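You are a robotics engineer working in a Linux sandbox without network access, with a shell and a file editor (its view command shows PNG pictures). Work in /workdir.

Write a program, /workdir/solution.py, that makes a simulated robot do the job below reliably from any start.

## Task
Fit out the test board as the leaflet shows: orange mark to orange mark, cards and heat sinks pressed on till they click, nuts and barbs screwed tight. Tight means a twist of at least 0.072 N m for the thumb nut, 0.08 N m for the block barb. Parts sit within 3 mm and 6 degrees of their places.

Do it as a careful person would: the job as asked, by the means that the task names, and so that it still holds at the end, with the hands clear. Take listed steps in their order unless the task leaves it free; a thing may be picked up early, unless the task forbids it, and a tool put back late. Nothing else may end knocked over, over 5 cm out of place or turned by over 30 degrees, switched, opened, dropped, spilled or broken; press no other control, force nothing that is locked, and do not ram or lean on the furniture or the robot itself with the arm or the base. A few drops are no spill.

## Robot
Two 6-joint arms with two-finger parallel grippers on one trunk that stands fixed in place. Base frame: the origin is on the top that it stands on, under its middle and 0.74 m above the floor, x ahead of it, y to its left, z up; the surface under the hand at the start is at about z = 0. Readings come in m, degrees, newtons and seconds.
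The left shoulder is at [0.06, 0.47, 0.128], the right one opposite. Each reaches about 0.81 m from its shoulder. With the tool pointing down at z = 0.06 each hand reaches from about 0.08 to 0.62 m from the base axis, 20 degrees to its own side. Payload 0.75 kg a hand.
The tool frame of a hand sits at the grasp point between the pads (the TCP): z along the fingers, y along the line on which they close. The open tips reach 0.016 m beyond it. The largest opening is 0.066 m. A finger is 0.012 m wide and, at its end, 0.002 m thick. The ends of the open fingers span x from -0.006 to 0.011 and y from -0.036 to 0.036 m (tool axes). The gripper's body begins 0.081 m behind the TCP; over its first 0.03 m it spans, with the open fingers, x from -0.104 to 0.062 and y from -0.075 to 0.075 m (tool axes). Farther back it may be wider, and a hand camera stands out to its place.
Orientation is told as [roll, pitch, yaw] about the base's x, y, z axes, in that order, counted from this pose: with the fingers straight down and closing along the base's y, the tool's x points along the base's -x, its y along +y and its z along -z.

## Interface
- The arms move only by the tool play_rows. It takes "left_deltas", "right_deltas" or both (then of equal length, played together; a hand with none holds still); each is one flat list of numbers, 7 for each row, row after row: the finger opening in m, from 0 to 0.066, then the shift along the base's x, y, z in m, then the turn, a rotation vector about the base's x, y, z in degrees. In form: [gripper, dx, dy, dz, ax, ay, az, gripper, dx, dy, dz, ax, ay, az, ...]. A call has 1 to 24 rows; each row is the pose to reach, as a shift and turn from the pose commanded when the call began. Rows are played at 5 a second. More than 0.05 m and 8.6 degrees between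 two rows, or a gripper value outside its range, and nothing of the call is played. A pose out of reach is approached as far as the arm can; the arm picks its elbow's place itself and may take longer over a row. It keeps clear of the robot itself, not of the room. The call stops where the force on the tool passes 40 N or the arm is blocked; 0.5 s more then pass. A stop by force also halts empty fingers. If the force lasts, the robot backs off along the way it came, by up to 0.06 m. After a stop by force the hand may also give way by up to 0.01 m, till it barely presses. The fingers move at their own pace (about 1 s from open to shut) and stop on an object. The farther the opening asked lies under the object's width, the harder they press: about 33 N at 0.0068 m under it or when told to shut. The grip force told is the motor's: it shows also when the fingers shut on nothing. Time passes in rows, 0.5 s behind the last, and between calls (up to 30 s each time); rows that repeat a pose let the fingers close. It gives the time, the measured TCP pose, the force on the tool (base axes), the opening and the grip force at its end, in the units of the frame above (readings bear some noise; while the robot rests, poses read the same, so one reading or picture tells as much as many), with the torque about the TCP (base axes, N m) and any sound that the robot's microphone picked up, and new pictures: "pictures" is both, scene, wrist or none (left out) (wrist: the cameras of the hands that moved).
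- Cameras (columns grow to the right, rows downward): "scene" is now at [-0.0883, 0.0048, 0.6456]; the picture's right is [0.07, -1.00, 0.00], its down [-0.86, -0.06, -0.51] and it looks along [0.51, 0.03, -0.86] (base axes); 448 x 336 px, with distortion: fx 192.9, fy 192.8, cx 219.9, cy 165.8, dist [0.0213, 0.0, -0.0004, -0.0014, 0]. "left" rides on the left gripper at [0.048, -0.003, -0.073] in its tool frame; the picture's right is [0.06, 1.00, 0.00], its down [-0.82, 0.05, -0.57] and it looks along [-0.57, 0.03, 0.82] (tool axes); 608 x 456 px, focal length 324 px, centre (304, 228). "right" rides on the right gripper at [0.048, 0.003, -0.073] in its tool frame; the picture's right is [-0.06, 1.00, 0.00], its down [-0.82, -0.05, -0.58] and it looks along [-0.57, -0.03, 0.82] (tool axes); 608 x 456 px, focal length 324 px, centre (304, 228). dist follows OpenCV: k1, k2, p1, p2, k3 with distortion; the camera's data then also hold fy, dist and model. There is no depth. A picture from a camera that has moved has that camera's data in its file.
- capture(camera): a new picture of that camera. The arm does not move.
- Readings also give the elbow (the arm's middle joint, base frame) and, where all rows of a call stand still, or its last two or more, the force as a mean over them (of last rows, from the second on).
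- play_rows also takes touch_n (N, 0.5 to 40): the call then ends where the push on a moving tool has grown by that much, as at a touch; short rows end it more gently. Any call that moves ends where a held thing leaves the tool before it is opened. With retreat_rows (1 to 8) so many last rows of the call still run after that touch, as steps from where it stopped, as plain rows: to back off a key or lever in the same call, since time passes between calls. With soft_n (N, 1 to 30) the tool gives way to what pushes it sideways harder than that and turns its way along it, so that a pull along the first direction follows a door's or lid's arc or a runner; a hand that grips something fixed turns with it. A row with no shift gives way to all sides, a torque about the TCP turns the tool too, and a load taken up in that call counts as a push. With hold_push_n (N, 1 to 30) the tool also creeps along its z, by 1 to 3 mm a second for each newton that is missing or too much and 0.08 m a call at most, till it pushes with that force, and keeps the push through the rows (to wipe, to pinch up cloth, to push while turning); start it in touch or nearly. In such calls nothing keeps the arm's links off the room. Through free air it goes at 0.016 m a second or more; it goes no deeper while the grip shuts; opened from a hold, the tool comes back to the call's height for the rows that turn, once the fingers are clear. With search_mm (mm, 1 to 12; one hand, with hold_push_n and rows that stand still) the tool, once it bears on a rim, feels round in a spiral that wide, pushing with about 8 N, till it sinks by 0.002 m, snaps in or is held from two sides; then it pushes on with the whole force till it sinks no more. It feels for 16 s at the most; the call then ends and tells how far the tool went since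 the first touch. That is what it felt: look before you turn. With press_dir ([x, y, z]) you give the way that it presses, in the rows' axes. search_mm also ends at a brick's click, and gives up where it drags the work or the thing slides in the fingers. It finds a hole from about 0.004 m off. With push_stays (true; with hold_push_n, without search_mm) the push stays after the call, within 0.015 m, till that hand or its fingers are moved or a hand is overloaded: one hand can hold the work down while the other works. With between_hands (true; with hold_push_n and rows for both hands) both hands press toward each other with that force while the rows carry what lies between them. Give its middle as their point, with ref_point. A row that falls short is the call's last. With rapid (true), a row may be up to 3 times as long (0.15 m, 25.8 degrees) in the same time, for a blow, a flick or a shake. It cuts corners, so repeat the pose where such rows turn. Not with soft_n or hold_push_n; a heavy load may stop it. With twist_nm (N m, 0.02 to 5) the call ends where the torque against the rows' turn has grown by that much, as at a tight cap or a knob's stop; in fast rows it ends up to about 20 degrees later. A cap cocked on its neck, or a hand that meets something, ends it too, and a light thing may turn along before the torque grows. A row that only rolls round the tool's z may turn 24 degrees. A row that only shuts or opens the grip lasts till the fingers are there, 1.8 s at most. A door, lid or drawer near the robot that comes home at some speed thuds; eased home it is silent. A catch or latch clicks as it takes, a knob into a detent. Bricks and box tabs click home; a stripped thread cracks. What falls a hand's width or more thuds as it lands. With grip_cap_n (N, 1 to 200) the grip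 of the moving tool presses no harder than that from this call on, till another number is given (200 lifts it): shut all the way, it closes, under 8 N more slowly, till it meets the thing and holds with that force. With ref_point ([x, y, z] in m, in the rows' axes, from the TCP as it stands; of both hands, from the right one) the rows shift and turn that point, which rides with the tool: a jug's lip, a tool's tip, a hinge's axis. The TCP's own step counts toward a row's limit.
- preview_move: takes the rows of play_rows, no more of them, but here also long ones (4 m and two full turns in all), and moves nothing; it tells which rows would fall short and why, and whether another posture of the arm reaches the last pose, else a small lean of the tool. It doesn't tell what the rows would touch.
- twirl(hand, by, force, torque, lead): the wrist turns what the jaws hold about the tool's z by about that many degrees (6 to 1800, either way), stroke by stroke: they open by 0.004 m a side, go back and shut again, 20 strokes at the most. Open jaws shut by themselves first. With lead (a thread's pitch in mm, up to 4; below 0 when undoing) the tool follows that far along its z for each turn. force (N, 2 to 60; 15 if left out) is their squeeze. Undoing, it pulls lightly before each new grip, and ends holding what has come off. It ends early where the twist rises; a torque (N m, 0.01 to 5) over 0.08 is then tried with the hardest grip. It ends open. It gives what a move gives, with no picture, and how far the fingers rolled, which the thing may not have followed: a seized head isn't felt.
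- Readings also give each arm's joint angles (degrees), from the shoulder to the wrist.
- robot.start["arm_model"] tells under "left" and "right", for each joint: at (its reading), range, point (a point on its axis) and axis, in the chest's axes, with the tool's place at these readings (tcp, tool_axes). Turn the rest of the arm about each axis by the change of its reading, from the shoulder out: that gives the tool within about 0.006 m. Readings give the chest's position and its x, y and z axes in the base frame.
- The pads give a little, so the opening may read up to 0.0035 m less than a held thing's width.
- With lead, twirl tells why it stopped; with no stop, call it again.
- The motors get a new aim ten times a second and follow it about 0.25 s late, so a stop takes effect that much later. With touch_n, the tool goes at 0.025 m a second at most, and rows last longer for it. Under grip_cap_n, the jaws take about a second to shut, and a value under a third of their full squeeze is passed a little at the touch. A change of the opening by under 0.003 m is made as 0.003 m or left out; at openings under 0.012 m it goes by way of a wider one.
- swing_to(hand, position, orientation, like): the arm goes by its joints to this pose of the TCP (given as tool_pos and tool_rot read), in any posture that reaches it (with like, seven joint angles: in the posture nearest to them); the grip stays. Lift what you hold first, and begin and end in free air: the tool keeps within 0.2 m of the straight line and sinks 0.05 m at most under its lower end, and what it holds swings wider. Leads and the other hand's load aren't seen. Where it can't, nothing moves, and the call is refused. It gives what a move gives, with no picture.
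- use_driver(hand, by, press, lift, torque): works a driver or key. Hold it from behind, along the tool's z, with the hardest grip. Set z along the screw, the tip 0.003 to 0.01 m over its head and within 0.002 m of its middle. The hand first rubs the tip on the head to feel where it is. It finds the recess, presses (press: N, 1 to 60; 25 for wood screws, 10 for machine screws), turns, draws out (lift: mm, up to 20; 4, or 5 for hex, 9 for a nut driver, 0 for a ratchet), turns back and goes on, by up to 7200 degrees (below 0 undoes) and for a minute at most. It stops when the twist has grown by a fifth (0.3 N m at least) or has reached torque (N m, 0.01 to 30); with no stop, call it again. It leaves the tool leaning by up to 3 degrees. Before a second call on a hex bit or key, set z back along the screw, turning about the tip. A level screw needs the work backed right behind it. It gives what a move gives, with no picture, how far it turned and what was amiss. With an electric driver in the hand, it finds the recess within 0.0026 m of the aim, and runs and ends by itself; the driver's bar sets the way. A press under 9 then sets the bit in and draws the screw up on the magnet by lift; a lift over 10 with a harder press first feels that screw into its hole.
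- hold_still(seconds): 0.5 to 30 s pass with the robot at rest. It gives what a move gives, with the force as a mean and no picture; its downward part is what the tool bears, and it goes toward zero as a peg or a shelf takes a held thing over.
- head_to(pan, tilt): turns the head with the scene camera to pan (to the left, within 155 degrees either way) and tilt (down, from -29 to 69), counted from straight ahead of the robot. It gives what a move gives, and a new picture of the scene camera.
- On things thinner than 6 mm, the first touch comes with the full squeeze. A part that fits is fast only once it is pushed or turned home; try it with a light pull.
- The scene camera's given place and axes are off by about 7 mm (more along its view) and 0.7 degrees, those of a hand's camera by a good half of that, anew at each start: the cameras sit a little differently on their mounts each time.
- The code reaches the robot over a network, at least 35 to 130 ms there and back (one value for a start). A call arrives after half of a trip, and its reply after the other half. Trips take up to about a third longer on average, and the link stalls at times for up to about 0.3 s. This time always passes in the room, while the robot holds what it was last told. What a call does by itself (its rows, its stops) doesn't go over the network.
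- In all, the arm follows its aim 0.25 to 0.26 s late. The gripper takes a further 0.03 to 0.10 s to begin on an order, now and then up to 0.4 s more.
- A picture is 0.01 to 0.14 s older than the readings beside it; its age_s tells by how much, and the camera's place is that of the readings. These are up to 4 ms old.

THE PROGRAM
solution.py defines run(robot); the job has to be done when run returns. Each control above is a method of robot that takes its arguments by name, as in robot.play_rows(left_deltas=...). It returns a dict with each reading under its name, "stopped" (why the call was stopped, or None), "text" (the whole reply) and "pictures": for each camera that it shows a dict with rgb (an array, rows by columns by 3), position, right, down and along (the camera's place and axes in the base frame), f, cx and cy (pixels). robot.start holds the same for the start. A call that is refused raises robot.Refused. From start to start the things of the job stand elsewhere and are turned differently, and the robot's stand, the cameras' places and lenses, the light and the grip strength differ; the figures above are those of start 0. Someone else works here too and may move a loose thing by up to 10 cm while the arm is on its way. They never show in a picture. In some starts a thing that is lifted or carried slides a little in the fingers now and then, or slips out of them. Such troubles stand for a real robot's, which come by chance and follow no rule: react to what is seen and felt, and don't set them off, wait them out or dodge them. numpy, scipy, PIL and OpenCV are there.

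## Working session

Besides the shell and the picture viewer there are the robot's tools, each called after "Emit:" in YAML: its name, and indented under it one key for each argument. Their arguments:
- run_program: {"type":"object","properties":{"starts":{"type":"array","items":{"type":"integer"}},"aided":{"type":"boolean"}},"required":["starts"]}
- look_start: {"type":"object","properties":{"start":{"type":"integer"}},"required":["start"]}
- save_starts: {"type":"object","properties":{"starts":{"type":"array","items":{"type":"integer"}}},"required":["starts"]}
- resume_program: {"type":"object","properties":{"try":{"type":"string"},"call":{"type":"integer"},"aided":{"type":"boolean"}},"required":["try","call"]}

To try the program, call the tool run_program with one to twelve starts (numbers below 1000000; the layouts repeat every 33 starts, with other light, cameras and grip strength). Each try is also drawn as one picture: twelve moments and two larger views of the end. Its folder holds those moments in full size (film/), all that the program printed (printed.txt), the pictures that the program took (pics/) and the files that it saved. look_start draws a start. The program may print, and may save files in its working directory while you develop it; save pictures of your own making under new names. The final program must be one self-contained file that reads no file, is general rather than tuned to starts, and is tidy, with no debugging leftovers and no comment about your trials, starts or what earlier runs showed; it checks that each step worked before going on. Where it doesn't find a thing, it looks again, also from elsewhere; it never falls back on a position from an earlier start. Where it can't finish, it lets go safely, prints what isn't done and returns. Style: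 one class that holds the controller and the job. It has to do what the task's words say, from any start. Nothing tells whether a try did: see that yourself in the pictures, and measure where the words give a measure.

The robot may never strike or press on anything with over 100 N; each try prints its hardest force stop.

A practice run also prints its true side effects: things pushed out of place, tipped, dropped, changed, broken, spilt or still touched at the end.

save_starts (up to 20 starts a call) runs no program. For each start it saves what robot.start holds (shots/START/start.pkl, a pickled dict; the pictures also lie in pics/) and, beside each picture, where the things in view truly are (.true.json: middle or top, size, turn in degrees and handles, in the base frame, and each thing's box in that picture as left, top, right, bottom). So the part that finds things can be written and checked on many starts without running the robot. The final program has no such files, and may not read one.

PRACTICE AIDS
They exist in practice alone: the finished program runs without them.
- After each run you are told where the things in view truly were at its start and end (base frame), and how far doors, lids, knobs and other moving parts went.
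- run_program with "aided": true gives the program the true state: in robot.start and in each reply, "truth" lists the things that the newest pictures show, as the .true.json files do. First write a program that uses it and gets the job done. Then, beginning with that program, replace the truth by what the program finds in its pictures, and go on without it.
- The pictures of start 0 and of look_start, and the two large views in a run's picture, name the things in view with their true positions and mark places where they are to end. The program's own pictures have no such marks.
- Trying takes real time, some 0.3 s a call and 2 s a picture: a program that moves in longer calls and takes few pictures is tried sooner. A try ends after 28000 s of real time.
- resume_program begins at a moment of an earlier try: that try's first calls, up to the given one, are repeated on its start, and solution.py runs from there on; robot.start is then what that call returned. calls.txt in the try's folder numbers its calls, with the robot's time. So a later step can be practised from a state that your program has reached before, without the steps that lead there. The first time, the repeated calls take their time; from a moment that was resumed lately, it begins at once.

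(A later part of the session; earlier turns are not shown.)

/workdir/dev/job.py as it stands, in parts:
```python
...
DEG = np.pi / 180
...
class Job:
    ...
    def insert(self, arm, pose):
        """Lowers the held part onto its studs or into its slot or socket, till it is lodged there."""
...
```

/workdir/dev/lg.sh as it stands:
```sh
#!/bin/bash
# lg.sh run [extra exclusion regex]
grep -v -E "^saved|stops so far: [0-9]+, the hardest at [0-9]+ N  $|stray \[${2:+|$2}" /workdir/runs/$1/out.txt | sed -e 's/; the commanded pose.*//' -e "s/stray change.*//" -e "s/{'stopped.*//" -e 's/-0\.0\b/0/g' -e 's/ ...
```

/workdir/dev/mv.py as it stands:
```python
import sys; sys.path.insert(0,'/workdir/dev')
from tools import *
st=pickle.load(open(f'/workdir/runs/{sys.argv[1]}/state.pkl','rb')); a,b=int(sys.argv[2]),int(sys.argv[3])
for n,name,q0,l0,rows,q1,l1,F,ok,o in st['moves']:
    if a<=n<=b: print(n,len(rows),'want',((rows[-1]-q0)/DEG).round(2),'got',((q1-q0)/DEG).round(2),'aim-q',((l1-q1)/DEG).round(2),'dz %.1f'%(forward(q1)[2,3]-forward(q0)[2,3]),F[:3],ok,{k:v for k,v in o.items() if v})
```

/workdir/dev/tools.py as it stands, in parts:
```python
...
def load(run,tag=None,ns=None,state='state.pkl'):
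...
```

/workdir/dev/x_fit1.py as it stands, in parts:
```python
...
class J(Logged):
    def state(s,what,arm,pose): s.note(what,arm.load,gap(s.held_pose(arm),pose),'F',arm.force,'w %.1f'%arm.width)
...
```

```bash
cd /workdir; dev/lg.sh 026_start0 'other|press |stand-off|arrived|settled|closed'; dev/lg.sh 026_start7 'other|press |stand-off|arrived|settled|closed' | tail -42; dev/lg.sh 026_start1 'other|press |stand-off|arrived|settled|closed' | head -70
```

```text
quick from /workdir/runs/022_start0/w/at148.pk
===== memory stick t 6.2
 8 examined 0.50 [0 0 0 | 0 0 0] 0.00 left 1 memory stick at [ -7.5 189.4 22.6] up [0.01 0.14 0.99] true [ -8. 187. 22.] yaw -90.0 tilt 0 1.10
 take memory stick left 1 lean 8 w 6.8 fits True
 19 grip [-0.1 0.2 -0.9 | -0.1 -0.4 0.2] 0.53 [-0.3 0.2 -1.3 | -0.1 -0.4 0.2] False 
 23 grip [-0.2 0.3 0.2 | -0.6 0.1 -0.2] 0.47 [-0.5 0.4 -1.1 | -0.7 -0.3 0] True 
 26 grip [0 -0.2 0.1 | -1.8 -0.2 -0.2] 0.46 [-0.6 0.2 -1.0 | -2.5 -0.6 -0.2] True 
 28 aimed [0.1 -0.4 15.1 | -0.7 -0.8 -0.2] 
 29 dipped [-0.2 0.7 9.9 | -0.1 -0.4 -0.2] [-0.1 -0.4 2.9] 
 30 spiral [0 0.2 7.7 | 0.1 -0.5 -0.1] [ 1.8 -0.7 4.2] 
 31 lowered [-0.1 -0.8 4.5 | -0.3 -0.7 -0.1] [-1.3 -0.9 12.4] 
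 33 grip [-0.1 -1.4 1.7 | 4.9 0 -0.1] 0.45 [-0.7 -1.1 0.7 | 2.4 -0.6 -0.3] True 
 33 lodged 3.19 
 39 play_rows heard: snap 
 50 verified [0.3 0.8 1.0 | 5.0 -0.9 0.1] 0.67 proud 2.36 memory stick at [ 0.3 78.8 35.8] up [0.02 0.09 1. ] true [ 0. 78. 35.] yaw -90.0 tilt 2 
===== graphics card t None
 55 examined 0.69 [0 0 0.1 | 0 0 0] 11.03 left 49 graphics card at [195.4 236.9 8.5] up [ 1. -0. 0.01] 1.00
 take graphics card left 49 lean 9 w 50.0 fits False
 65 grip [0.2 -0.1 0.1 | -0.3 0.2 -0.4] 0.81 [0.7 -0.1 0.6 | -0.3 0.2 -0.4] False 
 hand over from left
 69 grip [-0.2 0 0.6 | -0.5 -0.3 0] 0.52 [0.5 -0.2 1.2 | -0.8 -0.2 -0.4] True 
 take graphics card right 75 lean 82 w 50.0 fits False
 85 grip [0.3 0 -0.4 | -1.1 -0.6 -0.4] 0.51 [0.7 0 -0.7 | -1.1 -0.2 -0.4] False 
 hand over from right
 91 grip [0 0.4 -0.5 | 0.1 0.6 0.7] 0.46 [0.7 0.4 -1.2 | -1.0 0.4 0.3] True 
 take graphics card left 0 lean 65 w 16.5 fits True
 103 grip [0.7 -0.5 1.2 | 0.7 -0.1 -0.1] 0.65 [0.4 -0.5 0.8 | 0.7 -0.3 -0.1] False 
 109 grip [1.9 1.1 0.4 | -2.0 -0.1 0.1] 0.52 [2.2 0.7 1.1 | -1.3 -0.4 0] True 
 112 grip [-0.1 0 -0.5 | 0 -0.2 0] 0.52 [2.1 0.6 0.7 | -1.3 -0.6 0] True 
 116 aimed [-0.7 0.3 15.6 | -0.5 -0.4 0] 
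 117 dipped [-1.2 0.7 10.3 | -0.3 0 -0.1] [ 2.5 -1.8 1.3] 
 118 lowered [0 0.7 1.5 | 0 0 -0.1] [ 4.7 -6.9 10.3] 
 120 grip [-0.1 2.1 0.5 | -3.9 0.1 -0.1] 0.44 [2.0 2.8 1.1 | -5.2 -0.5 -0.1] True 
 120 lodged 1.09 
 122 play_rows heard: snap 
 133 verified [0.3 0 1.0 | -0.2 -0.7 0] 0.54 proud 1.39 graphics card at [126.9 10. 49. ] up [ 0.01 -0. 1. ] 
LEFT [('processor', 1), ('long heat sink', 1), ('square heat sink', 1), ('narrow heat sink', 1), ('water block', 1), ('mounting spring', 4), ('thumb nut', 4), ('block barb', 2), ('memory stick', 3)]
 57 put [-0.9 -0.3 -0.2 | 0.2 0.2 -0.2] 
 66 examined 0.49 [0 0 -0.5 | 0 0 0] 5.16 right 288 block barb at [-117.8 -170.5 9.6] up [-1. -0. -0.] true [-118. -171. 10.] yaw -97.0 tilt 90 0.36 0.49 0.85
 take block barb right 288 lean 45 w 19.6 fits False
 75 grip [0.5 0 -0.1 | 0.4 0.6 0] 0.45 [0.5 0 -0.2 | 0.4 0.6 0] False 
 77 grip [0.3 0 -0.4 | -0.1 0.4 -0.1] 0.56 [0.8 0 -0.6 | 0.3 1.0 -0.1] False 
 79 put [0.2 0.3 0.1 | 0.5 0 -0.2] 
 88 examined 0.42 [0 0 -0.4 | 0 0 0] 0.11 right 19 block barb at [ 125.2 -309.6 14.5] up [-0. 0. 1.] true [ 125. -310. 14.] yaw 63.0 tilt 0 0.42 0.42 0.95
 take block barb right 19 lean 0 w 19.6 fits True
 97 grip [0.4 0 0.1 | 0.4 -1.1 0] 0.53 [0.1 0 -0.6 | 0.4 -1.1 0] False 
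 99 grip [0.2 0 -0.3 | -0.4 0 0.1] 0.37 [0.3 0 -1.0 | 0.1 -1.1 0.2] False 
 101 grip [0.3 0 -0.5 | -0.1 -0.2 0.1] 0.43 [0.6 -0.1 -1.5 | 0 -1.3 0.3] False 
 105 aimed [0.1 0.3 5.7 | 0.1 0.6 0.1] 
 106 dipped [0.3 0.5 4.4 | 0.1 0.6 0.2] [-0.2 -0.5 10.4] 
 106 lodged 4.43 
 110 grip [0.4 0 -0.5 | 0.3 -0.8 0.8] 0.38 [1.0 -0.1 -2.0 | 0.3 -2.1 1.1] True 
 113 grip [0 -0.1 0.1 | 0.2 0.1 -0.8] 0.42 [0.9 -0.1 -1.8 | 0.4 -2.1 0.2] True 
 115 aimed [-0.2 0.6 7.3 | 0.6 -0.1 0] 
 116 dipped [-0.1 0.4 4.9 | 0.2 0 -0.1] [-3.4 -7.8 7.7] 
 116 lodged 4.86 
 119 grip [-0.1 0 0.2 | 0.1 -1.4 0.2] 0.40 [0.8 -0.1 -1.6 | 0.5 -3.4 0.4] True 
 122 grip [0.2 0 -0.1 | 0 0.4 -0.4] 0.45 [1.0 -0.1 -1.7 | 0.5 -3.0 0] True 
 126 aimed [0.1 -0.3 4.8 | 0.1 0 0.3] 
 127 dipped [0 -0.3 4.7 | 0.1 0.1 0.3] [-2.6 -7.4 9.2] 
 127 lodged 4.73 
 130 grip [-0.3 0 0.6 | 0.3 -0.6 -0.6] 0.43 [0.7 -0.1 -1.1 | 0.9 -3.7 -0.6] True 
 133 grip [0.1 0 -0.1 | -0.2 0.2 0] 0.43 [0.8 -0.1 -1.2 | 0.7 -3.5 -0.6] True 
 134 aimed [0 0 6.8 | 0 0.2 -0.9] 
 135 dipped [0.3 0 4.1 | -0.3 0.1 -0.9] [-2.7 -7.3 7.7] 
 135 lodged 4.14 
 138 stroke True 275.04 2.01 [-0.2 0.3 0. ] [-0.3 -0.7 7.3] 18.90 1.17 
 140 regrip [-0.6 -0.1 1.1 | -0.8 -3.1 0] 
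 145 stroke True 301.96 0.92 [ 0. 0. -0.] [ 0.1 -2.3 7.3] 18.70 2.71 
 147 regrip [-0.3 -1.6 1.4 | 0 0.1 0] 
 151 stroke True 299.53 -0.17 [-0.2 0. 0. ] [0.3 0.1 0.3] 18.70 1.93 
 153 regrip [0.3 -0.7 0.9 | 0.3 0.1 0] 
 156 play_rows stopped in row 10 (right hand): the torque grew by the amount asked
 157 stroke False 184.11 -0.83 [ 0. -0.1 0. ] [ 0.6 -0.3 0.1] 18.70 2.21 
 159 regrip [-1.3 -1.6 1.3 | -0.1 0.4 0] 
 163 play_rows stopped in row 5 (right hand): the torque grew by the amount asked
 164 tighten False 10.49 [ 0. -0.1 0. ] [ 1.1 -0.4 0.3] 18.20 
 174 verified [-0.5 -0.1 -0.4 | 0.3 0.7 0.1] 0.47 proud -0.40 block barb at [ -0.5 -22.1 60.1] up [0.01 0.01 1. ] true [ 0. -22. 60.] yaw 159.0 tilt 0 
LEFT [('processor', 1), ('long heat sink', 1), ('square heat sink', 1), ('narrow heat sink', 1), ('mounting spring', 4), ('thumb nut', 4), ('block barb', 1), ('memory stick', 4), ('graphics card', 1)]
quick from /workdir/runs/022_start1/w/at100.pk
===== water block t 6.1
 8 examined 0.50 [0 0 0.6 | 0 0 0] 0.05 right 0 water block at [ 135.1 -279.4 13.8] up [ 0. -0. 1.] true [ 135. -279. 14.] yaw 152.0 tilt 0 1.01
 take water block right 0 lean 0 w 52.2 fits True
 18 grip [-0.6 0 -0.8 | -0.1 -0.2 0] 0.40 [-1.0 0 -0.9 | -0.1 -0.1 0] False 
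 20 grip [-0.2 0.1 0.1 | 0.5 0.2 0.2] 0.45 [-1.2 0.1 -0.8 | 0.5 0.1 0.2] False 
 22 grip [0 0 -0.1 | -0.1 -0.1 0] 0.45 [-1.1 0.1 -0.9 | 0.4 0 0.3] False 
 23 aimed [0.3 0.7 29.9 | 0.4 0.2 0] 
 24 dipped [-0.5 -0.6 18.5 | -0.8 0.8 0] [-4.6 -8.1 -3.7] 
 25 lowered [0.3 0.6 1.3 | -0.7 0.7 -0.1] [0.6 1. 7.7] 
 26 grip [0.2 0 -0.2 | -0.3 -0.6 -0.1] 0.45 [-1.0 0.2 -1.1 | 0 -0.7 0.2] False 
 26 lodged 1.52 
 36 verified [0.4 0.7 0.2 | -0.1 0.2 0.1] 0.46 proud 0.39 water block at [ 0.4 0.7 35.9] up [0. 0. 1.] true [ 0. 1. 36.] yaw -90.0 tilt 0 
===== block barb t None
 42 examined 0.49 [0 0 -0.3 | 0 0 0] 12.91 right 11 block barb at [-158.5 -78.7 9.7] up [-1. -0. -0.] true [-158. -79. 10.] yaw -110.0 tilt 90 0.41 0.44 0.87
 take block barb right 11 lean 25 w 29.0 fits False
 51 grip [-0.1 -0.2 0 | -0.1 0.3 -0.3] 0.45 [-0.3 -0.2 0.3 | -0.1 0.2 -0.3] False 
 53 grip [-0.2 0.1 0.6 | 0.5 -0.2 -0.1] 0.45 [-0.5 -0.1 0.9 | 0.3 0 -0.3] False 
 55 put [-0.2 0.2 -1.1 | 0.1 0.3 -0.2] 
 64 examined 0.45 [0 0 -0.3 | 0 0 0] 5.13 right 288 block barb at [-151.7 -74.9 9.7] up [-1. -0. -0.] true [-152. -75. 10.] yaw 15.0 tilt 90 0.38 0.52 0.87
 take block barb right 288 lean 45 w 19.6 fits False
 74 grip [0.4 0 -0.4 | 0 0.6 -0.3] 0.46 [-0.5 0 -0.7 | 0 0.5 -0.3] False 
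 76 grip [0.7 -0.2 -1.6 | 1.1 0.5 0.7] 0.51 [0.2 -0.2 -2.3 | 1.1 1.0 0.5] False 
 78 put [1.2 0.9 1.5 | 0 -0.4 0.1] 
 87 examined 0.56 [0 0 0.1 | 0 0 0] 0.03 right 15 block barb at [ 190.9 -357.9 14.6] up [-0. 0.01 1. ] true [ 191. -358. 14.] yaw 93.0 tilt 0 0.43 0.54 1.08
 take block barb right 15 lean 1 w 19.6 fits True
 97 grip [0.1 0 -0.6 | 1.1 -0.7 0.1] 0.53 [-0.3 0 -0.5 | 1.1 -0.8 0.1] False 
 99 grip [0.7 0.2 -1.3 | -0.6 -0.2 0] 0.51 [0.3 0.2 -1.7 | 0.5 -1.0 0.1] False 
 101 grip [0.1 0 -0.3 | 0.1 -0.3 0.1] 0.54 [0.4 0.2 -2.0 | 0.6 -1.3 0.2] False 
 102 aimed [0.5 -0.1 5.4 | 0.2 0.3 -0.1] 
 103 dipped [0.7 0.4 5.5 | 0 0.3 -0.2] [-4.8 -7.1 6.7] 
 103 lodged 5.52 
 107 grip [0.1 0 -0.1 | -0.1 -1.0 1.2] 0.54 [0.6 0.2 -2.1 | 0.5 -2.3 1.4] True 
 110 grip [-0.2 -0.1 0.5 | 0.3 0.3 -0.5] 0.54 [0.3 0.1 -1.6 | 0.8 -2.0 0.9] True 
 112 aimed [0.6 0.6 7.1 | 0.6 -0.1 0.5] 
 113 dipped [0.8 0.1 5.3 | 0.1 0.2 0.4] [-4.2 -9.4 6.2] 
 113 lodged 5.28 
 116 grip [0.2 0.1 -0.3 | -0.1 -0.9 0.3] 0.49 [0.6 0.2 -2.0 | 0.7 -2.9 1.1] True 
 119 grip [0.2 0.1 -0.5 | -0.4 -0.4 -0.1] 0.51 [0.8 0.3 -2.4 | 0.3 -3.3 1.1] True 
 123 aimed [1.1 0.1 6.5 | -0.3 1.0 -1.6] 
 124 dipped [1.3 0.4 5.9 | -0.4 1.2 -1.7] [-5.5 -9.2 7.9] 
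 124 lodged 5.91 
 127 grip [-0.1 -0.1 0.4 | 0.3 0.2 -0.2] 0.51 [0.6 0.2 -2.0 | 0.6 -3.1 0.8] True 
 130 grip [0 0 0 | 0.1 -0.1 0.1] 0.49 [0.6 0.1 -2.0 | 0.8 -3.2 0.9] True 
 131 aimed [0 0.5 7.8 | 0.1 0.2 -0.8] 
 132 dipped [0.1 0.6 5.2 | 0 0.3 -0.8] [-3.4 -6.2 8.8] 
 132 lodged 5.24 
 135 grip [0 0.1 0 | 0 -0.8 -0.2] 0.49 [0.6 0.2 -2.0 | 0.7 -4.1 0.8] True 
 138 grip [0.1 0 -0.2 | 0 0.1 -0.4] 0.52 [0.8 0.2 -2.2 | 0.7 -4.0 0.3] True 
 142 aimed [1.2 -1.4 5.8 | 0 -0.1 -0.2] 
 143 dipped [1.2 -1.5 5.4 | -0.1 0 -0.4] [ -5.2 -12.9 7.9] 
 143 lodged 5.44 
 146 grip [-0.1 0 0.1 | -0.5 -1.0 -1.1] 0.48 [0.7 0.3 -2.0 | 0.1 -5.0 -0.8] True 
 149 grip [0.2 0 -0.2 | 0 0.2 -1.1] 0.48 [0.8 0.3 -2.3 | 0.1 -4.9 -1.8] True 
 153 aimed [-0.6 -0.2 6.0 | -0.2 -0.5 -1.7] 
 154 dipped [-0.6 -0.3 5.6 | -0.2 -0.5 -1.8] [-4.5 -9.6 9.2] 
 154 lodged 5.61 
 157 grip [-0.2 -0.1 0.1 | 0.3 -1.5 -0.5] 0.46 [0.7 0.2 -2.1 | 0.4 -6.3 -2.3] True 
Setback: the block barb does not go in.
 164 grip [-0.1 -0.1 0.3 | 0.3 -0.1 -0.6] 0.43 [0.6 0.1 -1.9 | 0.7 -6.4 -2.9] True 
 167 grip [-0.1 0.1 0.3 | -0.4 0.7 -1.2] 0.44 [0.5 0.2 -1.6 | 0.2 -5.8 -4.1] True 
 169 aimed [0.7 0.3 7.2 | 0.1 0.1 -0.3] 
 170 dipped [0.5 0.5 5.0 | -0.1 0.2 -0.3] [-0.8 -2.2 9.3] 
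 170 lodged 5.04 
 173 grip [-0.2 -0.1 0.2 | -0.1 -0.5 -0.4] 0.44 [0.3 0.2 -1.4 | 0.1 -6.2 -4.5] True 
 176 grip [-0.1 0 0.2 | 0.2 0 -0.8] 0.44 [0.3 0.2 -1.2 | 0.2 -6.2 -5.3] True 
 178 aimed [0.6 0.3 5.9 | -0.1 0.5 -0.2] 
 179 dipped [0.6 0.3 4.7 | -0.1 0.6 -0.2] [-4.3 -7.3 7.2] 
 179 lodged 4.71 
 182 grip [0.1 0 -0.2 | -0.2 0.1 -0.2] 0.46 [0.4 0.2 -1.4 | 0 -6.1 -5.4] True 
```

```bash
cd /workdir && dev/lg.sh 026_start1 'other|press |stand-off|arrived|settled|closed| grip \[|aimed|dipped|regrip' | tail -n +22 | awk '/lodged/{printf "%s ", $3; next} {print}' | cut -c1-200 | head -90; cat dev/g4.py
```

```text
5.61 Setback: the block barb does not go in.
5.04 4.71 4.75 4.38  200 play_rows stopped in row 5 (right hand): the torque grew by the amount asked
Setback: swing_to was refused (it found no way there; nothing moved).
Setback: swing_to was refused (it found no way there; nothing moved).
Setback: swing_to was refused (it found no way there; nothing moved).
Setback: swing_to was refused (it found no way there; nothing moved).
Setback: swing_to was refused (it found no way there; nothing moved).
 213 play_rows stopped in row 6 (right hand): the held thing left the tool
Setback: stopped in row 6 (right hand): the held thing left the tool
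 222 not found block barb at [ 51.3 -100.6 36.9] up [0.12 0.08 0.99] true [ 75. -169. 10.] yaw -125.0 tilt 90 0.34 0.37 0.27
Setback: the block barb is not where it was.
 search block barb [ 51. -101. 37.]
 238 doubtful False block barb at [ -44.3 -211.4 33.4] up [-0.07 -0.35 0.94] true [ 75. -169. 10.] yaw -125.0 tilt 90 0.43 0.31 0.30
 242 doubtful False mounting spring at [ 56.8 -27. 21.7] up [-0.27 0.05 -0.96] true [ 159. -164. 9.] yaw 139.0 tilt 0 0.42 0.34 0.25
 246 doubtful False mounting spring at [-18.2 -61.9 22.9] up [-0.18 0.12 0.98] true [ 26. -261. 13.] yaw -124.0 tilt 0 0.35 0.38 0.28
 250 doubtful False mounting spring at [ -73.7 -127.4 19.1] up [-0.98 0.11 -0.13] true [-150. -25. 9.] yaw 81.0 tilt 0 0.42 0.44 0.31
 255 doubtful False mounting spring at [-39.7 -25.9 23.5] up [0.02 0.08 1. ] true [-150. -25. 9.] yaw 81.0 tilt 0 0.49 0.52 0.25
 259 doubtful False mounting spring at [104.1 14.1 20.7] up [-1. 0.04 -0.02] true [-150. -25. 9.] yaw 81.0 tilt 0 0.34 0.33 0.24
 263 doubtful False mounting spring at [129.8 27.9 27.1] up [-0.99 -0.15 0.07] true [-150. -25. 9.] yaw 81.0 tilt 0 0.45 0.46 0.30
 268 doubtful False thumb nut at [-42.8 -54.2 42. ] up [0.99 0.11 0.03] true [ -91. -127. 13.] yaw -111.0 tilt 0 0.39 0.37 0.23
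 272 doubtful False thumb nut at [ -74.2 -180.1 11.5] up [ 0. -0.02 1. ] true [ -91. -127. 13.] yaw -111.0 tilt 0 0.39 0.40 0.36
 276 doubtful False thumb nut at [-67.5 -93.4 39.6] up [ 0.99 0.04 -0.15] true [ -91. -127. 13.] yaw -111.0 tilt 0 0.40 0.38 0.34
 281 doubtful False mounting spring at [-40.8 23. 19.4] up [-1. -0.04 -0.01] true [-150. -25. 9.] yaw 81.0 tilt 0 0.39 0.45 0.22
 334 doubtful False mounting spring at [156.9 284.7 6.6] up [-0.98 0.11 -0.16] true [ 159. -164. 9.] yaw 139.0 tilt 0 0.35 0.44 0.29
 338 doubtful False block barb at [ -60.1 -275.3 19.4] up [-1. 0.04 0.09] true [ 75. -169. 10.] yaw -125.0 tilt 90 0.32 0.36 0.35
 342 doubtful False mounting spring at [165.9 315.9 7. ] up [ 0.94 0.33 -0.11] true [ 26. -261. 13.] yaw -124.0 tilt 0 0.41 0.47 0.21
 346 doubtful False thumb nut at [176.4 147.3 2.8] up [0.96 0.26 0.09] true [ -91. -127. 13.] yaw -111.0 tilt 0 0.40 0.38 0.23
 350 doubtful False mounting spring at [161.1 164.7 4.6] up [ 0.92 0.4 -0.01] true [ 26. -261. 13.] yaw -124.0 tilt 0 0.50 0.56 0.32
 352 doubtful False mounting spring at [ 52.9 -347.2 8.5] up [-1. 0.03 0.07] true [ 26. -261. 13.] yaw -124.0 tilt 0 0.53 0.50 0.26
 356 doubtful False thumb nut at [191.9 296.6 8.7] up [ 0.97 0. -0.26] true [ -91. -127. 13.] yaw -111.0 tilt 0 0.62 0.48 0.27
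 360 doubtful False mounting spring at [157.1 180.9 8.1] up [-0.96 -0.16 0.24] true [ 26. -261. 13.] yaw -124.0 tilt 0 0.46 0.50 0.31
 365 doubtful False thumb nut at [ 153.9 -136.6 12. ] up [ 0.95 0.31 -0.01] true [178. -93. 8.] yaw 85.0 tilt 90 0.60 0.48 0.24
 369 doubtful False thumb nut at [ -43. -192.1 28.1] up [ 0.93 -0.08 -0.35] true [ -91. -127. 13.] yaw -111.0 tilt 0 0.31 0.32 0.24
 373 doubtful False thumb nut at [ -83.8 -185.7 13.7] up [-1. -0.07 -0.07] true [ -91. -127. 13.] yaw -111.0 tilt 0 0.38 0.38 0.27
 377 doubtful False thumb nut at [ -58.1 -329.8 18.9] up [-1. -0.05 -0.04] true [-133. -147. 8.] yaw 155.0 tilt 0 0.44 0.48 0.46
 430 doubtful False graphics card at [127.3 263.2 35.2] up [0.06 0. 1. ] 0.58
 434 doubtful False mounting spring at [-80.7 117.6 18.4] up [0.98 0.1 0.19] true [-150. -25. 9.] yaw 81.0 tilt 0 0.43 0.45 0.23
 439 doubtful False mounting spring at [ -74.6 -121.5 19.3] up [ 0.97 0.09 -0.22] true [-150. -25. 9.] yaw 81.0 tilt 0 0.43 0.44 0.27
 443 doubtful False mounting spring at [-85.9 297.4 21.3] up [-0.99 0.03 0.15] true [-150. -25. 9.] yaw 81.0 tilt 0 0.39 0.41 0.29
 448 doubtful False mounting spring at [ 59. -26. 23.2] up [ 0.19 -0.12 0.97] true [ 159. -164. 9.] yaw 139.0 tilt 0 0.35 0.33 0.20
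 453 doubtful False mounting spring at [-17.1 -68.2 16.3] up [0.97 0.02 0.23] true [-150. -25. 9.] yaw 81.0 tilt 0 0.69 0.34 0.31
 458 doubtful False thumb nut at [104.6 125.5 30.8] up [0.97 0.19 0.17] true [178. -93. 8.] yaw 85.0 tilt 90 0.45 0.42 0.23
 462 doubtful False mounting spring at [-80.4 100.1 17.8] up [-0.99 0.08 0.13] true [-150. -25. 9.] yaw 81.0 tilt 0 0.43 0.44 0.27
 466 doubtful False thumb nut at [147. 162.2 27.8] up [0.72 0.27 0.64] true [ -91. -127. 13.] yaw -111.0 tilt 0 0.42 0.39 0.21
 470 doubtful False thumb nut at [ 69.8 175.3 25.3] up [0.95 0.28 0.1 ] true [ -91. -127. 13.] yaw -111.0 tilt 0 0.39 0.40 0.26
 474 doubtful False mounting spring at [139.1 171.9 33.3] up [-0.99 -0.05 -0.16] true [-150. -25. 9.] yaw 81.0 tilt 0 0.50 0.54 0.28
 479 examined 0.44 [0 0 0.2 | 0 0 0] 10.41 right 72 block barb at [ 74.5 -169.2 9.8] up [-1. 0. 0.01] true [ 75. -169. 10.] yaw -125.0 tilt 90 0.41 0.43 0.80
 take block barb right 72 lean 29 w 19.6 fits False
 493 put [0.5 -0.1 0.3 | 0 0 -0.6] 
 search block barb [ 51. -101. 37.]
 512 doubtful False mounting spring at [-21.1 -59.2 22.5] up [ 0.06 -0.04 1. ] true [-150. -25. 9.] yaw 81.0 tilt 0 0.42 0.45 0.39
 516 doubtful False mounting spring at [-40.8 -28.8 35.5] up [-0.97 0.25 -0.08] true [-150. -25. 9.] yaw 81.0 tilt 0 0.50 0.50 0.23
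 520 doubtful False block barb at [ 16.8 -42.8 28.7] up [0.06 0.08 0.99] true [ 0. -34. 69.] yaw 166.0 tilt 18 0.47 0.50 0.49
 525 doubtful False mounting spring at [102.2 13.8 20.8] up [-1. -0.02 0.04] true [ 159. -164. 9.] yaw 139.0 tilt 0 0.33 0.33 0.23
 529 doubtful False mounting spring at [170.9 -86.3 7.1] up [-0.98 -0.16 -0.14] true [ 159. -164. 9.] yaw 139.0 tilt 0 0.51 0.55 0.31
 534 doubtful False thumb nut at [ 88.4 -107.6 22.8] up [-0.99 -0.14 0.08] true [178. -93. 8.] yaw 85.0 tilt 90 0.51 0.57 0.33
 538 doubtful False mounting spring at [ 143.2 -110.3 35.5] up [-0.97 -0.04 0.24] true [ 159. -164. 9.] yaw 139.0 tilt 0 0.58 0.49 0.27
 542 doubtful False thumb nut at [ 78.8 -48.9 29.3] up [ 1. -0.03 0.08] true [178. -93. 8.] yaw 85.0 tilt 90 0.29 0.24 0.22
 547 doubtful False mounting spring at [124.6 29.9 19.4] up [-0.99 -0.03 -0.13] true [ 159. -164. 9.] yaw 139.0 tilt 0 0.52 0.54 0.24
 552 doubtful False thumb nut at [ 92.3 -35.1 24. ] up [ 0.92 0.36 -0.18] true [178. -93. 8.] yaw 85.0 tilt 90 0.25 0.21 0.18
 557 doubtful False thumb nut at [113.6 28.3 20.5] up [ 1. 0.06 -0.04] true [178. -93. 8.] yaw 85.0 tilt 90 0.36 0.35 0.21
 610 doubtful False thumb nut at [176.3 161.5 10. ] up [-1. -0.05 -0.07] true [178. -93. 8.] yaw 85.0 tilt 90 0.45 0.41 0.31
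 614 doubtful False mounting spring at [169.7 316.2 4. ] up [-0.99 -0.09 0.11] true [ 159. -164. 9.] yaw 139.0 tilt 0 0.42 0.43 0.21
 618 doubtful False block barb at [ -42.7 -208.4 22. ] up [-0.97 0.13 -0.21] true [ 0. -34. 69.] yaw 166.0 tilt 18 0.34 0.34 0.40
 622 doubtful False mounting spring at [156. 284.8 3.7] up [-0.96 0.26 -0.09] true [ 159. -164. 9.] yaw 139.0 tilt 0 0.42 0.52 0.31
 627 doubtful False thumb nut at [-89.2 131.4 11.3] up [-0.99 0.04 0.16] true [ -91. -127. 13.] yaw -111.0 tilt 0 0.46 0.49 0.22
 627 doubtful False mounting spring at [ -83.3 -177.5 5.8] up [-0.97 0.18 0.14] true [ 26. -261. 13.] yaw -124.0 tilt 0 0.04 0.04 0.04
 631 doubtful False thumb nut at [ 57.1 -346.9 12.3] up [-0.99 0.1 0.08] true [ -91. -127. 13.] yaw -111.0 tilt 0 0.45 0.41 0.25
 635 doubtful False mounting spring at [-84.6 309.3 0.7] up [-0.96 0.15 0.25] true [ 159. -164. 9.] yaw 139.0 tilt 0 0.43 0.49 0.27
 639 doubtful False thumb nut at [179. 291.8 9.3] up [-0.89 0.35 0.28] true [178. -93. 8.] yaw 85.0 tilt 90 0.48 0.45 0.31
 643 doubtful False mounting spring at [ -59.6 -329.6 17.9] up [-0.97 -0.23 -0.07] true [ 26. -261. 13.] yaw -124.0 tilt 0 0.32 0.40 0.41
 647 doubtful False mounting spring at [ -92.5 -269.2 9.3] up [ 0.95 -0.07 0.3 ] true [-150. -25. 9.] yaw 81.0 tilt 0 0.33 0.36 0.19
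 651 doubtful False mounting spring at [ 24.9 -243.6 23.9] up [ 0.96 -0.01 -0.28] true [ 26. -261. 13.] yaw -124.0 tilt 0 0.23 0.31 0.36
 705 doubtful False graphics card at [119.6 260. 33.6] up [-0.04 -0.03 1. ] 0.48
 709 doubtful False block barb at [ -5.8 -52.6 37.1] up [-0.16 -0.27 0.95] true [ 0. -34. 69.] yaw 166.0 tilt 18 0.41 0.41 0.56
 713 doubtful False mounting spring at [ -75.5 -120.6 21. ] up [0.97 0.22 0.08] true [-150. -25. 9.] yaw 81.0 tilt 0 0.46 0.50 0.32
 718 doubtful False mounting spring at [100.5 16.8 18.1] up [ 0.97 -0.01 -0.25] true [ 159. -164. 9.] yaw 139.0 tilt 0 0.36 0.32 0.23
 722 doubtful False mounting spring at [-74.7 122.6 20.8] up [0.96 0.04 0.27] true [-150. -25. 9.] yaw 81.0 tilt 0 0.51 0.51 0.29
 726 doubtful False thumb nut at [-82.5 112.4 23.4] up [-1. -0.05 0.03] true [ -91. -127. 13.] yaw -111.0 tilt 0 0.55 0.51 0.30
 730 doubtful False mounting spring at [-86.9 293.6 23.1] up [ 1. 0.02 -0. ] true [-150. -25. 9.] yaw 81.0 tilt 0 0.41 0.38 0.20
 734 doubtful False thumb nut at [156.8 171.3 10.1] up [-0.98 0.08 -0.19] true [178. -93. 8.] yaw 85.0 tilt 90 0.55 0.53 0.29
 738 doubtful False thumb nut at [43. 33.9 39.6] up [-0.98 0.15 0.13] true [178. -93. 8.] yaw 85.0 tilt 90 0.50 0.48 0.35
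 742 doubtful False thumb nut at [167.1 320. 12.7] up [ 0.99 -0.1 0.06] true [178. -93. 8.] yaw 85.0 tilt 90 0.43 0.43 0.23
 746 doubtful False mounting spring at [128.2 32.9 24.7] up [-0.96 0.05 -0.29] true [ 159. -164. 9.] yaw 139.0 tilt 0 0.45 0.49 0.25
 751 examined 0.50 [0 0 0.7 | 0 0 0] 4.89 right 408 block barb at [ 211.2 -307.3 9.7] up [-1. -0. 0.] true [ 211. -307. 10.] yaw -171.0 tilt 90 0.40 0.53 0.96
 take block barb right 408 lean 52 w 19.6 fits False
 764 put [0.9 -0.2 1.3 | -0.3 -0.5 0.4] 
 search block barb [ 51. -101. 37.]
 783 doubtful False mounting spring at [ 58.1 -29.6 20.9] up [-0.99 0.08 -0.08] true [ 159. -164. 9.] yaw 139.0 tilt 0 0.38 0.34 0.23
 788 doubtful False thumb nut at [127.2 27.8 35.5] up [-1. 0. 0.08] true [178. -93. 8.] yaw 85.0 tilt 90 0.45 0.50 0.32
from tools import *
# raw and overlaid in-hand pictures: g4.py RUN n...
V,st=load(sys.argv[1],ns=[int(n) for n in sys.argv[2:]]); ims=[]
for v in V:
    K=KIND[v.load[0]]; T=v.tool@v.load[2]
    im=cv2.resize((255*(v.rgb[:,204:404]/255.)**0.7).astype(np.uint8),None,fx=2,fy=2,interpolation=cv2.INTER_CUBIC); ims.append(im.copy())
    P=carry(T,K.model.edges[vis(K.model,T,v),:3]); P=P[unhidden(v,P,v.blockers)]
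    for p in (project(v,P)[0]-(204,0))*2+0.5: cv2.circle(im,(int(p[0]*4),int(p[1]*4)),5,(255,0,255),-1,cv2.LINE_AA,2)
    ims.append(im)
sheet(ims,4)
```

```bash
cd /workdir && python3 dev/mv.py 026_start1 194 214; sed -n 196,222p runs/026_start1/calls.txt | cut -c1-200; grep -n "^ *19[0-9]\|^ *20[0-9]\|^ *21[0-9]" runs/026_start1/out.txt | cut -c1-260; python3 - <<'EOF'
import sys; sys.path.insert(0,'/workdir/dev')
from tools import *
for r,ns in (('026_start1',(199,200,201)),('026_start7',(156,163))):
  st=pickle.load(open(f'/workdir/runs/{r}/state.pkl','rb'))
  for m in st['moves']:
    if m[0] in ns or m[0]-1 in ns: print(r,m[0],(m[5]/DEG).round(1))
EOF
ls runs/023_start0 runs/025*; head -40 runs/023_start0/out.txt | cut -c1-250
```

```text
196 3 want [ 0.    0.34  0.    0.   -0.56 -0.43] got [-0.01  0.25 -0.06  0.07 -0.53 -0.6 ] aim-q [-0.01 -1.17 -0.32 -0.07 -0.04  0.03] dz -1.8 [ 0.9  0.6 -0.3] True {}
197 5 want [0.   0.98 0.   0.   0.   0.  ] got [-0.02  0.44 -0.15 -0.02  0.14  0.01] aim-q [ 0.01  0.14 -0.16 -0.04 -0.17  0.02] dz -3.3 [-3.  -6.6  8.4] True {'touches': True}
198 1 want [0. 0. 0. 0. 0. 0.] got [-0.01  0.12 -0.2  -0.    0.22 -0.01] aim-q [ 0.02  0.02  0.04 -0.04 -0.39  0.04] dz -0.1 [-4.2 -8.4  7.7] True {'grip_cap_n': 12, 'touches': True}
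199 1 want [0. 0. 0. 0. 0. 0.] got [ 0.    0.02 -0.04  0.    0.02  0.  ] aim-q [ 0.02  0.    0.07 -0.04 -0.41  0.03] dz -0.0 [-3.2 -9.   7.2] True {'touches': True}
201 2 want [0. 0. 0. 0. 0. 0.] got [ 0.57 -0.02  0.1  -0.71 -0.24  1.31] aim-q [-0.52 -0.51 -0.63  0.58  0.22 -1.28] dz 0.4 [ 0.9 -2.1  1.6] True {}
202 2 want [0. 0. 0. 0. 0. 0.] got [0. 0. 0. 0. 0. 0.] aim-q [-0.02 -1.25 -0.38  0.   -0.01 -0.1 ] dz 0.0 [2.  3.7 3.1] True {}
203 7 want [-0.01 -1.27 -3.6   0.09  4.87 -0.34] got [ 0.17 -0.59 -2.91  0.17  4.49 -0.58] aim-q [-0.2  -1.93 -1.08 -0.08  0.36  0.14] dz 19.9 [ 1.3  2.7 -4.8] True {}
204 2 want [0. 0. 0. 0. 0. 0.] got [ 0.49 -0.01 -0.08 -0.38  0.11  0.66] aim-q [-0.44 -0.53 -0.45  0.25 -0.13 -0.63] dz 0.7 [ 0.1 -0.2 -0.4] True {}
205 2 want [0. 0. 0. 0. 0. 0.] got [ 0.01 -0.01  0.   -0.    0.01  0.01] aim-q [-0.03 -1.34 -0.49 -0.01  0.05 -0.06] dz 0.1 [ 1.8  4.  -4.5] True {}
206 2 want [0. 0. 0. 0. 0. 0.] got [ 0.34  0.02  0.02 -0.29 -0.38  0.7 ] aim-q [-0.29 -0.55 -0.56  0.16  0.35 -0.67] dz 0.6 [ 1.  -1.9  1.5] True {}
207 2 want [0. 0. 0. 0. 0. 0.] got [ 0.01 -0.02 -0.01 -0.    0.03  0.01] aim-q [-0.03 -1.33 -0.47 -0.01  0.04 -0.06] dz 0.2 [ 0.6  3.3 -6.2] True {}
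208 2 want [0. 0. 0. 0. 0. 0.] got [ 0.43  0.02 -0.03 -0.22 -0.26  0.78] aim-q [-0.37 -0.55 -0.51  0.09  0.23 -0.75] dz 0.7 [ 0.5 -0.9  1.5] True {}
209 2 want [0. 0. 0. 0. 0. 0.] got [ 0.01 -0.02 -0.01 -0.    0.03  0.01] aim-q [-0.03 -1.33 -0.47 -0.01  0.04 -0.06] dz 0.2 [ 0.6  3.  -6.7] True {}
210 2 want [0. 0. 0. 0. 0. 0.] got [ 0.54  0.    0.02 -0.41  0.06  0.99] aim-q [-0.49 -0.54 -0.56  0.28 -0.09 -0.96] dz -0.0 [-0.9  0.3 -1.1] True {}
211 2 want [0. 0. 0. 0. 0. 0.] got [ 0.01 -0.02 -0.02  0.    0.04  0.01] aim-q [-0.03 -1.33 -0.46 -0.01  0.02 -0.06] dz 0.3 [ 1.2  5.  -5.9] True {}
214 21 want [-36.46 -16.84  34.18  10.5  -11.68 137.48] got [-10.92  -6.16  12.03   3.3   -4.3   40.7 ] aim-q [-0.02 -1.1  -0.52 -0.02 -0.01 -0.02] dz -8.8 [-1.3 -2.  -1.6] False {}
196 228.9 s play_rows
197 230.5 s play_rows
198 231.8 s play_rows
199 232.5 s play_rows
200 234.6 s play_rows
201 235.7 s play_rows
202 236.7 s play_rows
203 238.6 s play_rows
204 240.2 s play_rows
205 241.2 s play_rows
206 242.2 s play_rows
207 243.2 s play_rows
208 244.8 s play_rows
209 245.7 s play_rows
210 246.9 s play_rows
211 247.9 s play_rows
212 249.1 s swing_to
213 251.8 s play_rows
214 252.6 s swing_to
215 253.6 s play_rows
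216 254.6 s play_rows
217 257.5 s play_rows
218 260.5 s play_rows
219 262.0 s play_rows
220 262.1 s capture
221 264.1 s play_rows
222 264.2 s capture
124: 192   other [-0.1 -0.0 0.1 | -0.0 0.0 -0.0] 0.42 0.41 0.42 0.41  
125: 192 grip [-0.1 -0.0 0.2 | -0.1 -0.3 -0.5] 0.41 [0.3 0.2 -1.2 | -0.1 -6.5 -5.8] True  
126: 195   other [0.4 0.3 5.4 | -0.9 -6.6 0.6] 0.27 0.41 0.27 0.41  
127: 195 grip [-0.1 0.0 0.2 | 0.3 0.1 -1.0] 0.41 [0.2 0.2 -1.0 | 0.2 -6.5 -6.9] True  
128: 196 aimed [0.1 0.6 7.7 | 0.5 -0.0 1.6]  
129: 197 dipped [0.3 0.3 4.4 | 0.2 0.1 1.6] [-3.  -6.6  8.4]  
130: 197 lodged 4.38  
131:     200 play_rows stopped in row 5 (right hand): the torque grew by the amount asked; the commanded pose is now the measured one | stopped: stopped in row 5 (right hand): the torque grew by the amount asked; the commanded pose is now the measured one
139:     213 play_rows stopped in row 6 (right hand): the held thing left the tool; the commanded pose is now the measured one | stopped: stopped in row 6 (right hand): the held thing left the tool; the commanded pose is now the measured one
026_start1 199 [  65.1   35.5   67.5   -6.    71.4 -137. ]
026_start1 201 [-52.7  -8.1 116.  -20.1  36.5  40.2]
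026_start1 202 [ 65.1  35.5  67.7  -6.   71.4 -58.1]
026_start7 157 [67.7 35.4 67.6 -1.7 79.  33.9]
026_start7 164 [  67.7   35.3   68.1   -1.7   78.1 -139.4]
runs/023_start0:
calls.txt
film
film.png
out.txt
pics
printed.txt
solution.py
w

runs/025_start0:
calls.txt
film
film.png
out.txt
pics
printed.txt
self.pkl
solution.py
w

runs/025_start1:
calls.txt
film
film.png
out.txt
pics
printed.txt
self.pkl
solution.py
w
===== zero
rolled True dq [ -0.    -0.09  -0.26   0.11   0.04 228.8 ] dxyz [0.1 0.8 2.2] F [2.8 4.8 1.7] T [-0.01  0.06 -0.01] t 12.2 None
     8 play_rows stopped in row 1 (right hand): the force on the tool changed by as much as was asked; the commanded pose now lies on the row's line, as far along as the tool got | stopped: stopped in row 1 (right hand): the force on the tool changed
touch False dq [  0.    -0.13  -0.18   0.11   0.01 229.01] dxyz [0.  0.7 2.2] F [3.3 1.9 0.6] T [-0.05  0.1   0.01] t 12.9 stopped in row 1 (right hand): the force on the tool changed by as much as was asked; the commanded pose now lies on the row's 
open dq [  0.04  -0.09  -0.25   0.02   0.07 229.04] dxyz [-0.   0.7  2.1] F [1.  3.1 1.2] T [-0.03  0.08  0.  ] t 14.1 None
still dq [  0.04  -0.09  -0.22   0.02   0.05 229.04] dxyz [-0.   0.7  2. ] F [-0.2  2.5  0.6] T [-0.1   0.11  0.04] t 15.2 None
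back dq [ -0.37   1.68  -3.97   1.33   3.92 109.27] dxyz [-1.4  0.   5. ] F [-5.9 -8.3 -2.4] T [ 0.08 -0.13 -0.03] t 17.0 None
still dq [ -0.37   1.71  -4.02   1.32   3.94 109.16] dxyz [-1.3 -0.   5. ] F [-6.5 -7.9 -2. ] T [ 0.11 -0.12  0.  ] t 18.2 None
===== comp
rolled True dq [ -0.02   0.01  -0.47   0.07   0.11 229.09] dxyz [0.6 1.  2.4] F [3.1 4.2 1.9] T [-0.05  0.08 -0.02] t 25.8 None
     17 play_rows stopped in row 2 (right hand): the force on the tool changed by as much as was asked; the commanded pose now lies on the row's line, as far along as the tool got | stopped: stopped in row 2 (right hand): the force on the tool change
touch False dq [  0.02   0.01  -0.69   0.16   0.5  229.13] dxyz [-0.3  0.8  3.5] F [-4.9 -7.2 -2.6] T [ 0.04 -0.1   0.03] t 26.8 stopped in row 2 (right hand): the force on the tool changed by as much as was asked; the commanded pose now lies on the 
open dq [ -0.01  -0.08  -2.05   0.22   1.38 229.11] dxyz [ 0.4  1.8 11.5] F [-2.7 -4.4 -3.7] T [ 0.03 -0.1   0.01] t 28.0 None
still dq [ -0.01  -0.03  -2.21   0.22   1.48 229.11] dxyz [ 0.5  1.9 11.8] F [-2.8 -3.5 -2.8] T [ 0.07 -0.1  -0.03] t 29.2 None
back dq [ -0.32   0.92  -7.19   1.11   5.29 114.83] dxyz [ 1.2  3.2 28.9] F [-6.9 -8.2 -3. ] T [ 0.12 -0.01  0.01] t 30.9 None
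===== anchor
rolled True dq [  0.03   0.1   -0.51   0.08   0.14 229.03] dxyz [0.2 1.3 1.7] F [2.5 4.3 0. ] T [-0.1   0.07  0.02] t 38.8 None
     25 play_rows stopped in row 1 (right hand): the force on the tool changed by as much as was asked; the commanded pose now lies on the row's line, as far along as the tool got | stopped: stopped in row 1 (right hand): the force on the tool change
touch False dq [  0.05   0.07  -0.43   0.04   0.01 229.25] dxyz [0.3 1.5 1.6] F [-0.8 -0.3 -0.1] T [0.06 0.   0.01] t 39.5 stopped in row 1 (right hand): the force on the tool changed by as much as was asked; the commanded pose now lies on the row's 
anchor dq [  0.03   0.07  -0.45   0.17   0.08 229.23] dxyz [-0.   1.5  1.7] F [0.5 1.  0.1] T [-0.13  0.03 -0.01] t 40.3 None
open dq [  0.04  -0.03  -0.29   0.13  -0.08 229.25] dxyz [0.  1.5 1.8] F [-0.6 -0.5 -0.7] T [-0.01  0.    0.04] t 41.0 None
back dq [  0.01  -0.15  -0.61   0.29   0.33 115.12] dxyz [-0.4  1.3  4.6] F [-2.1 -3.5 -0.7] T [-0.02  0.1  -0.01] t 42.8 None
```

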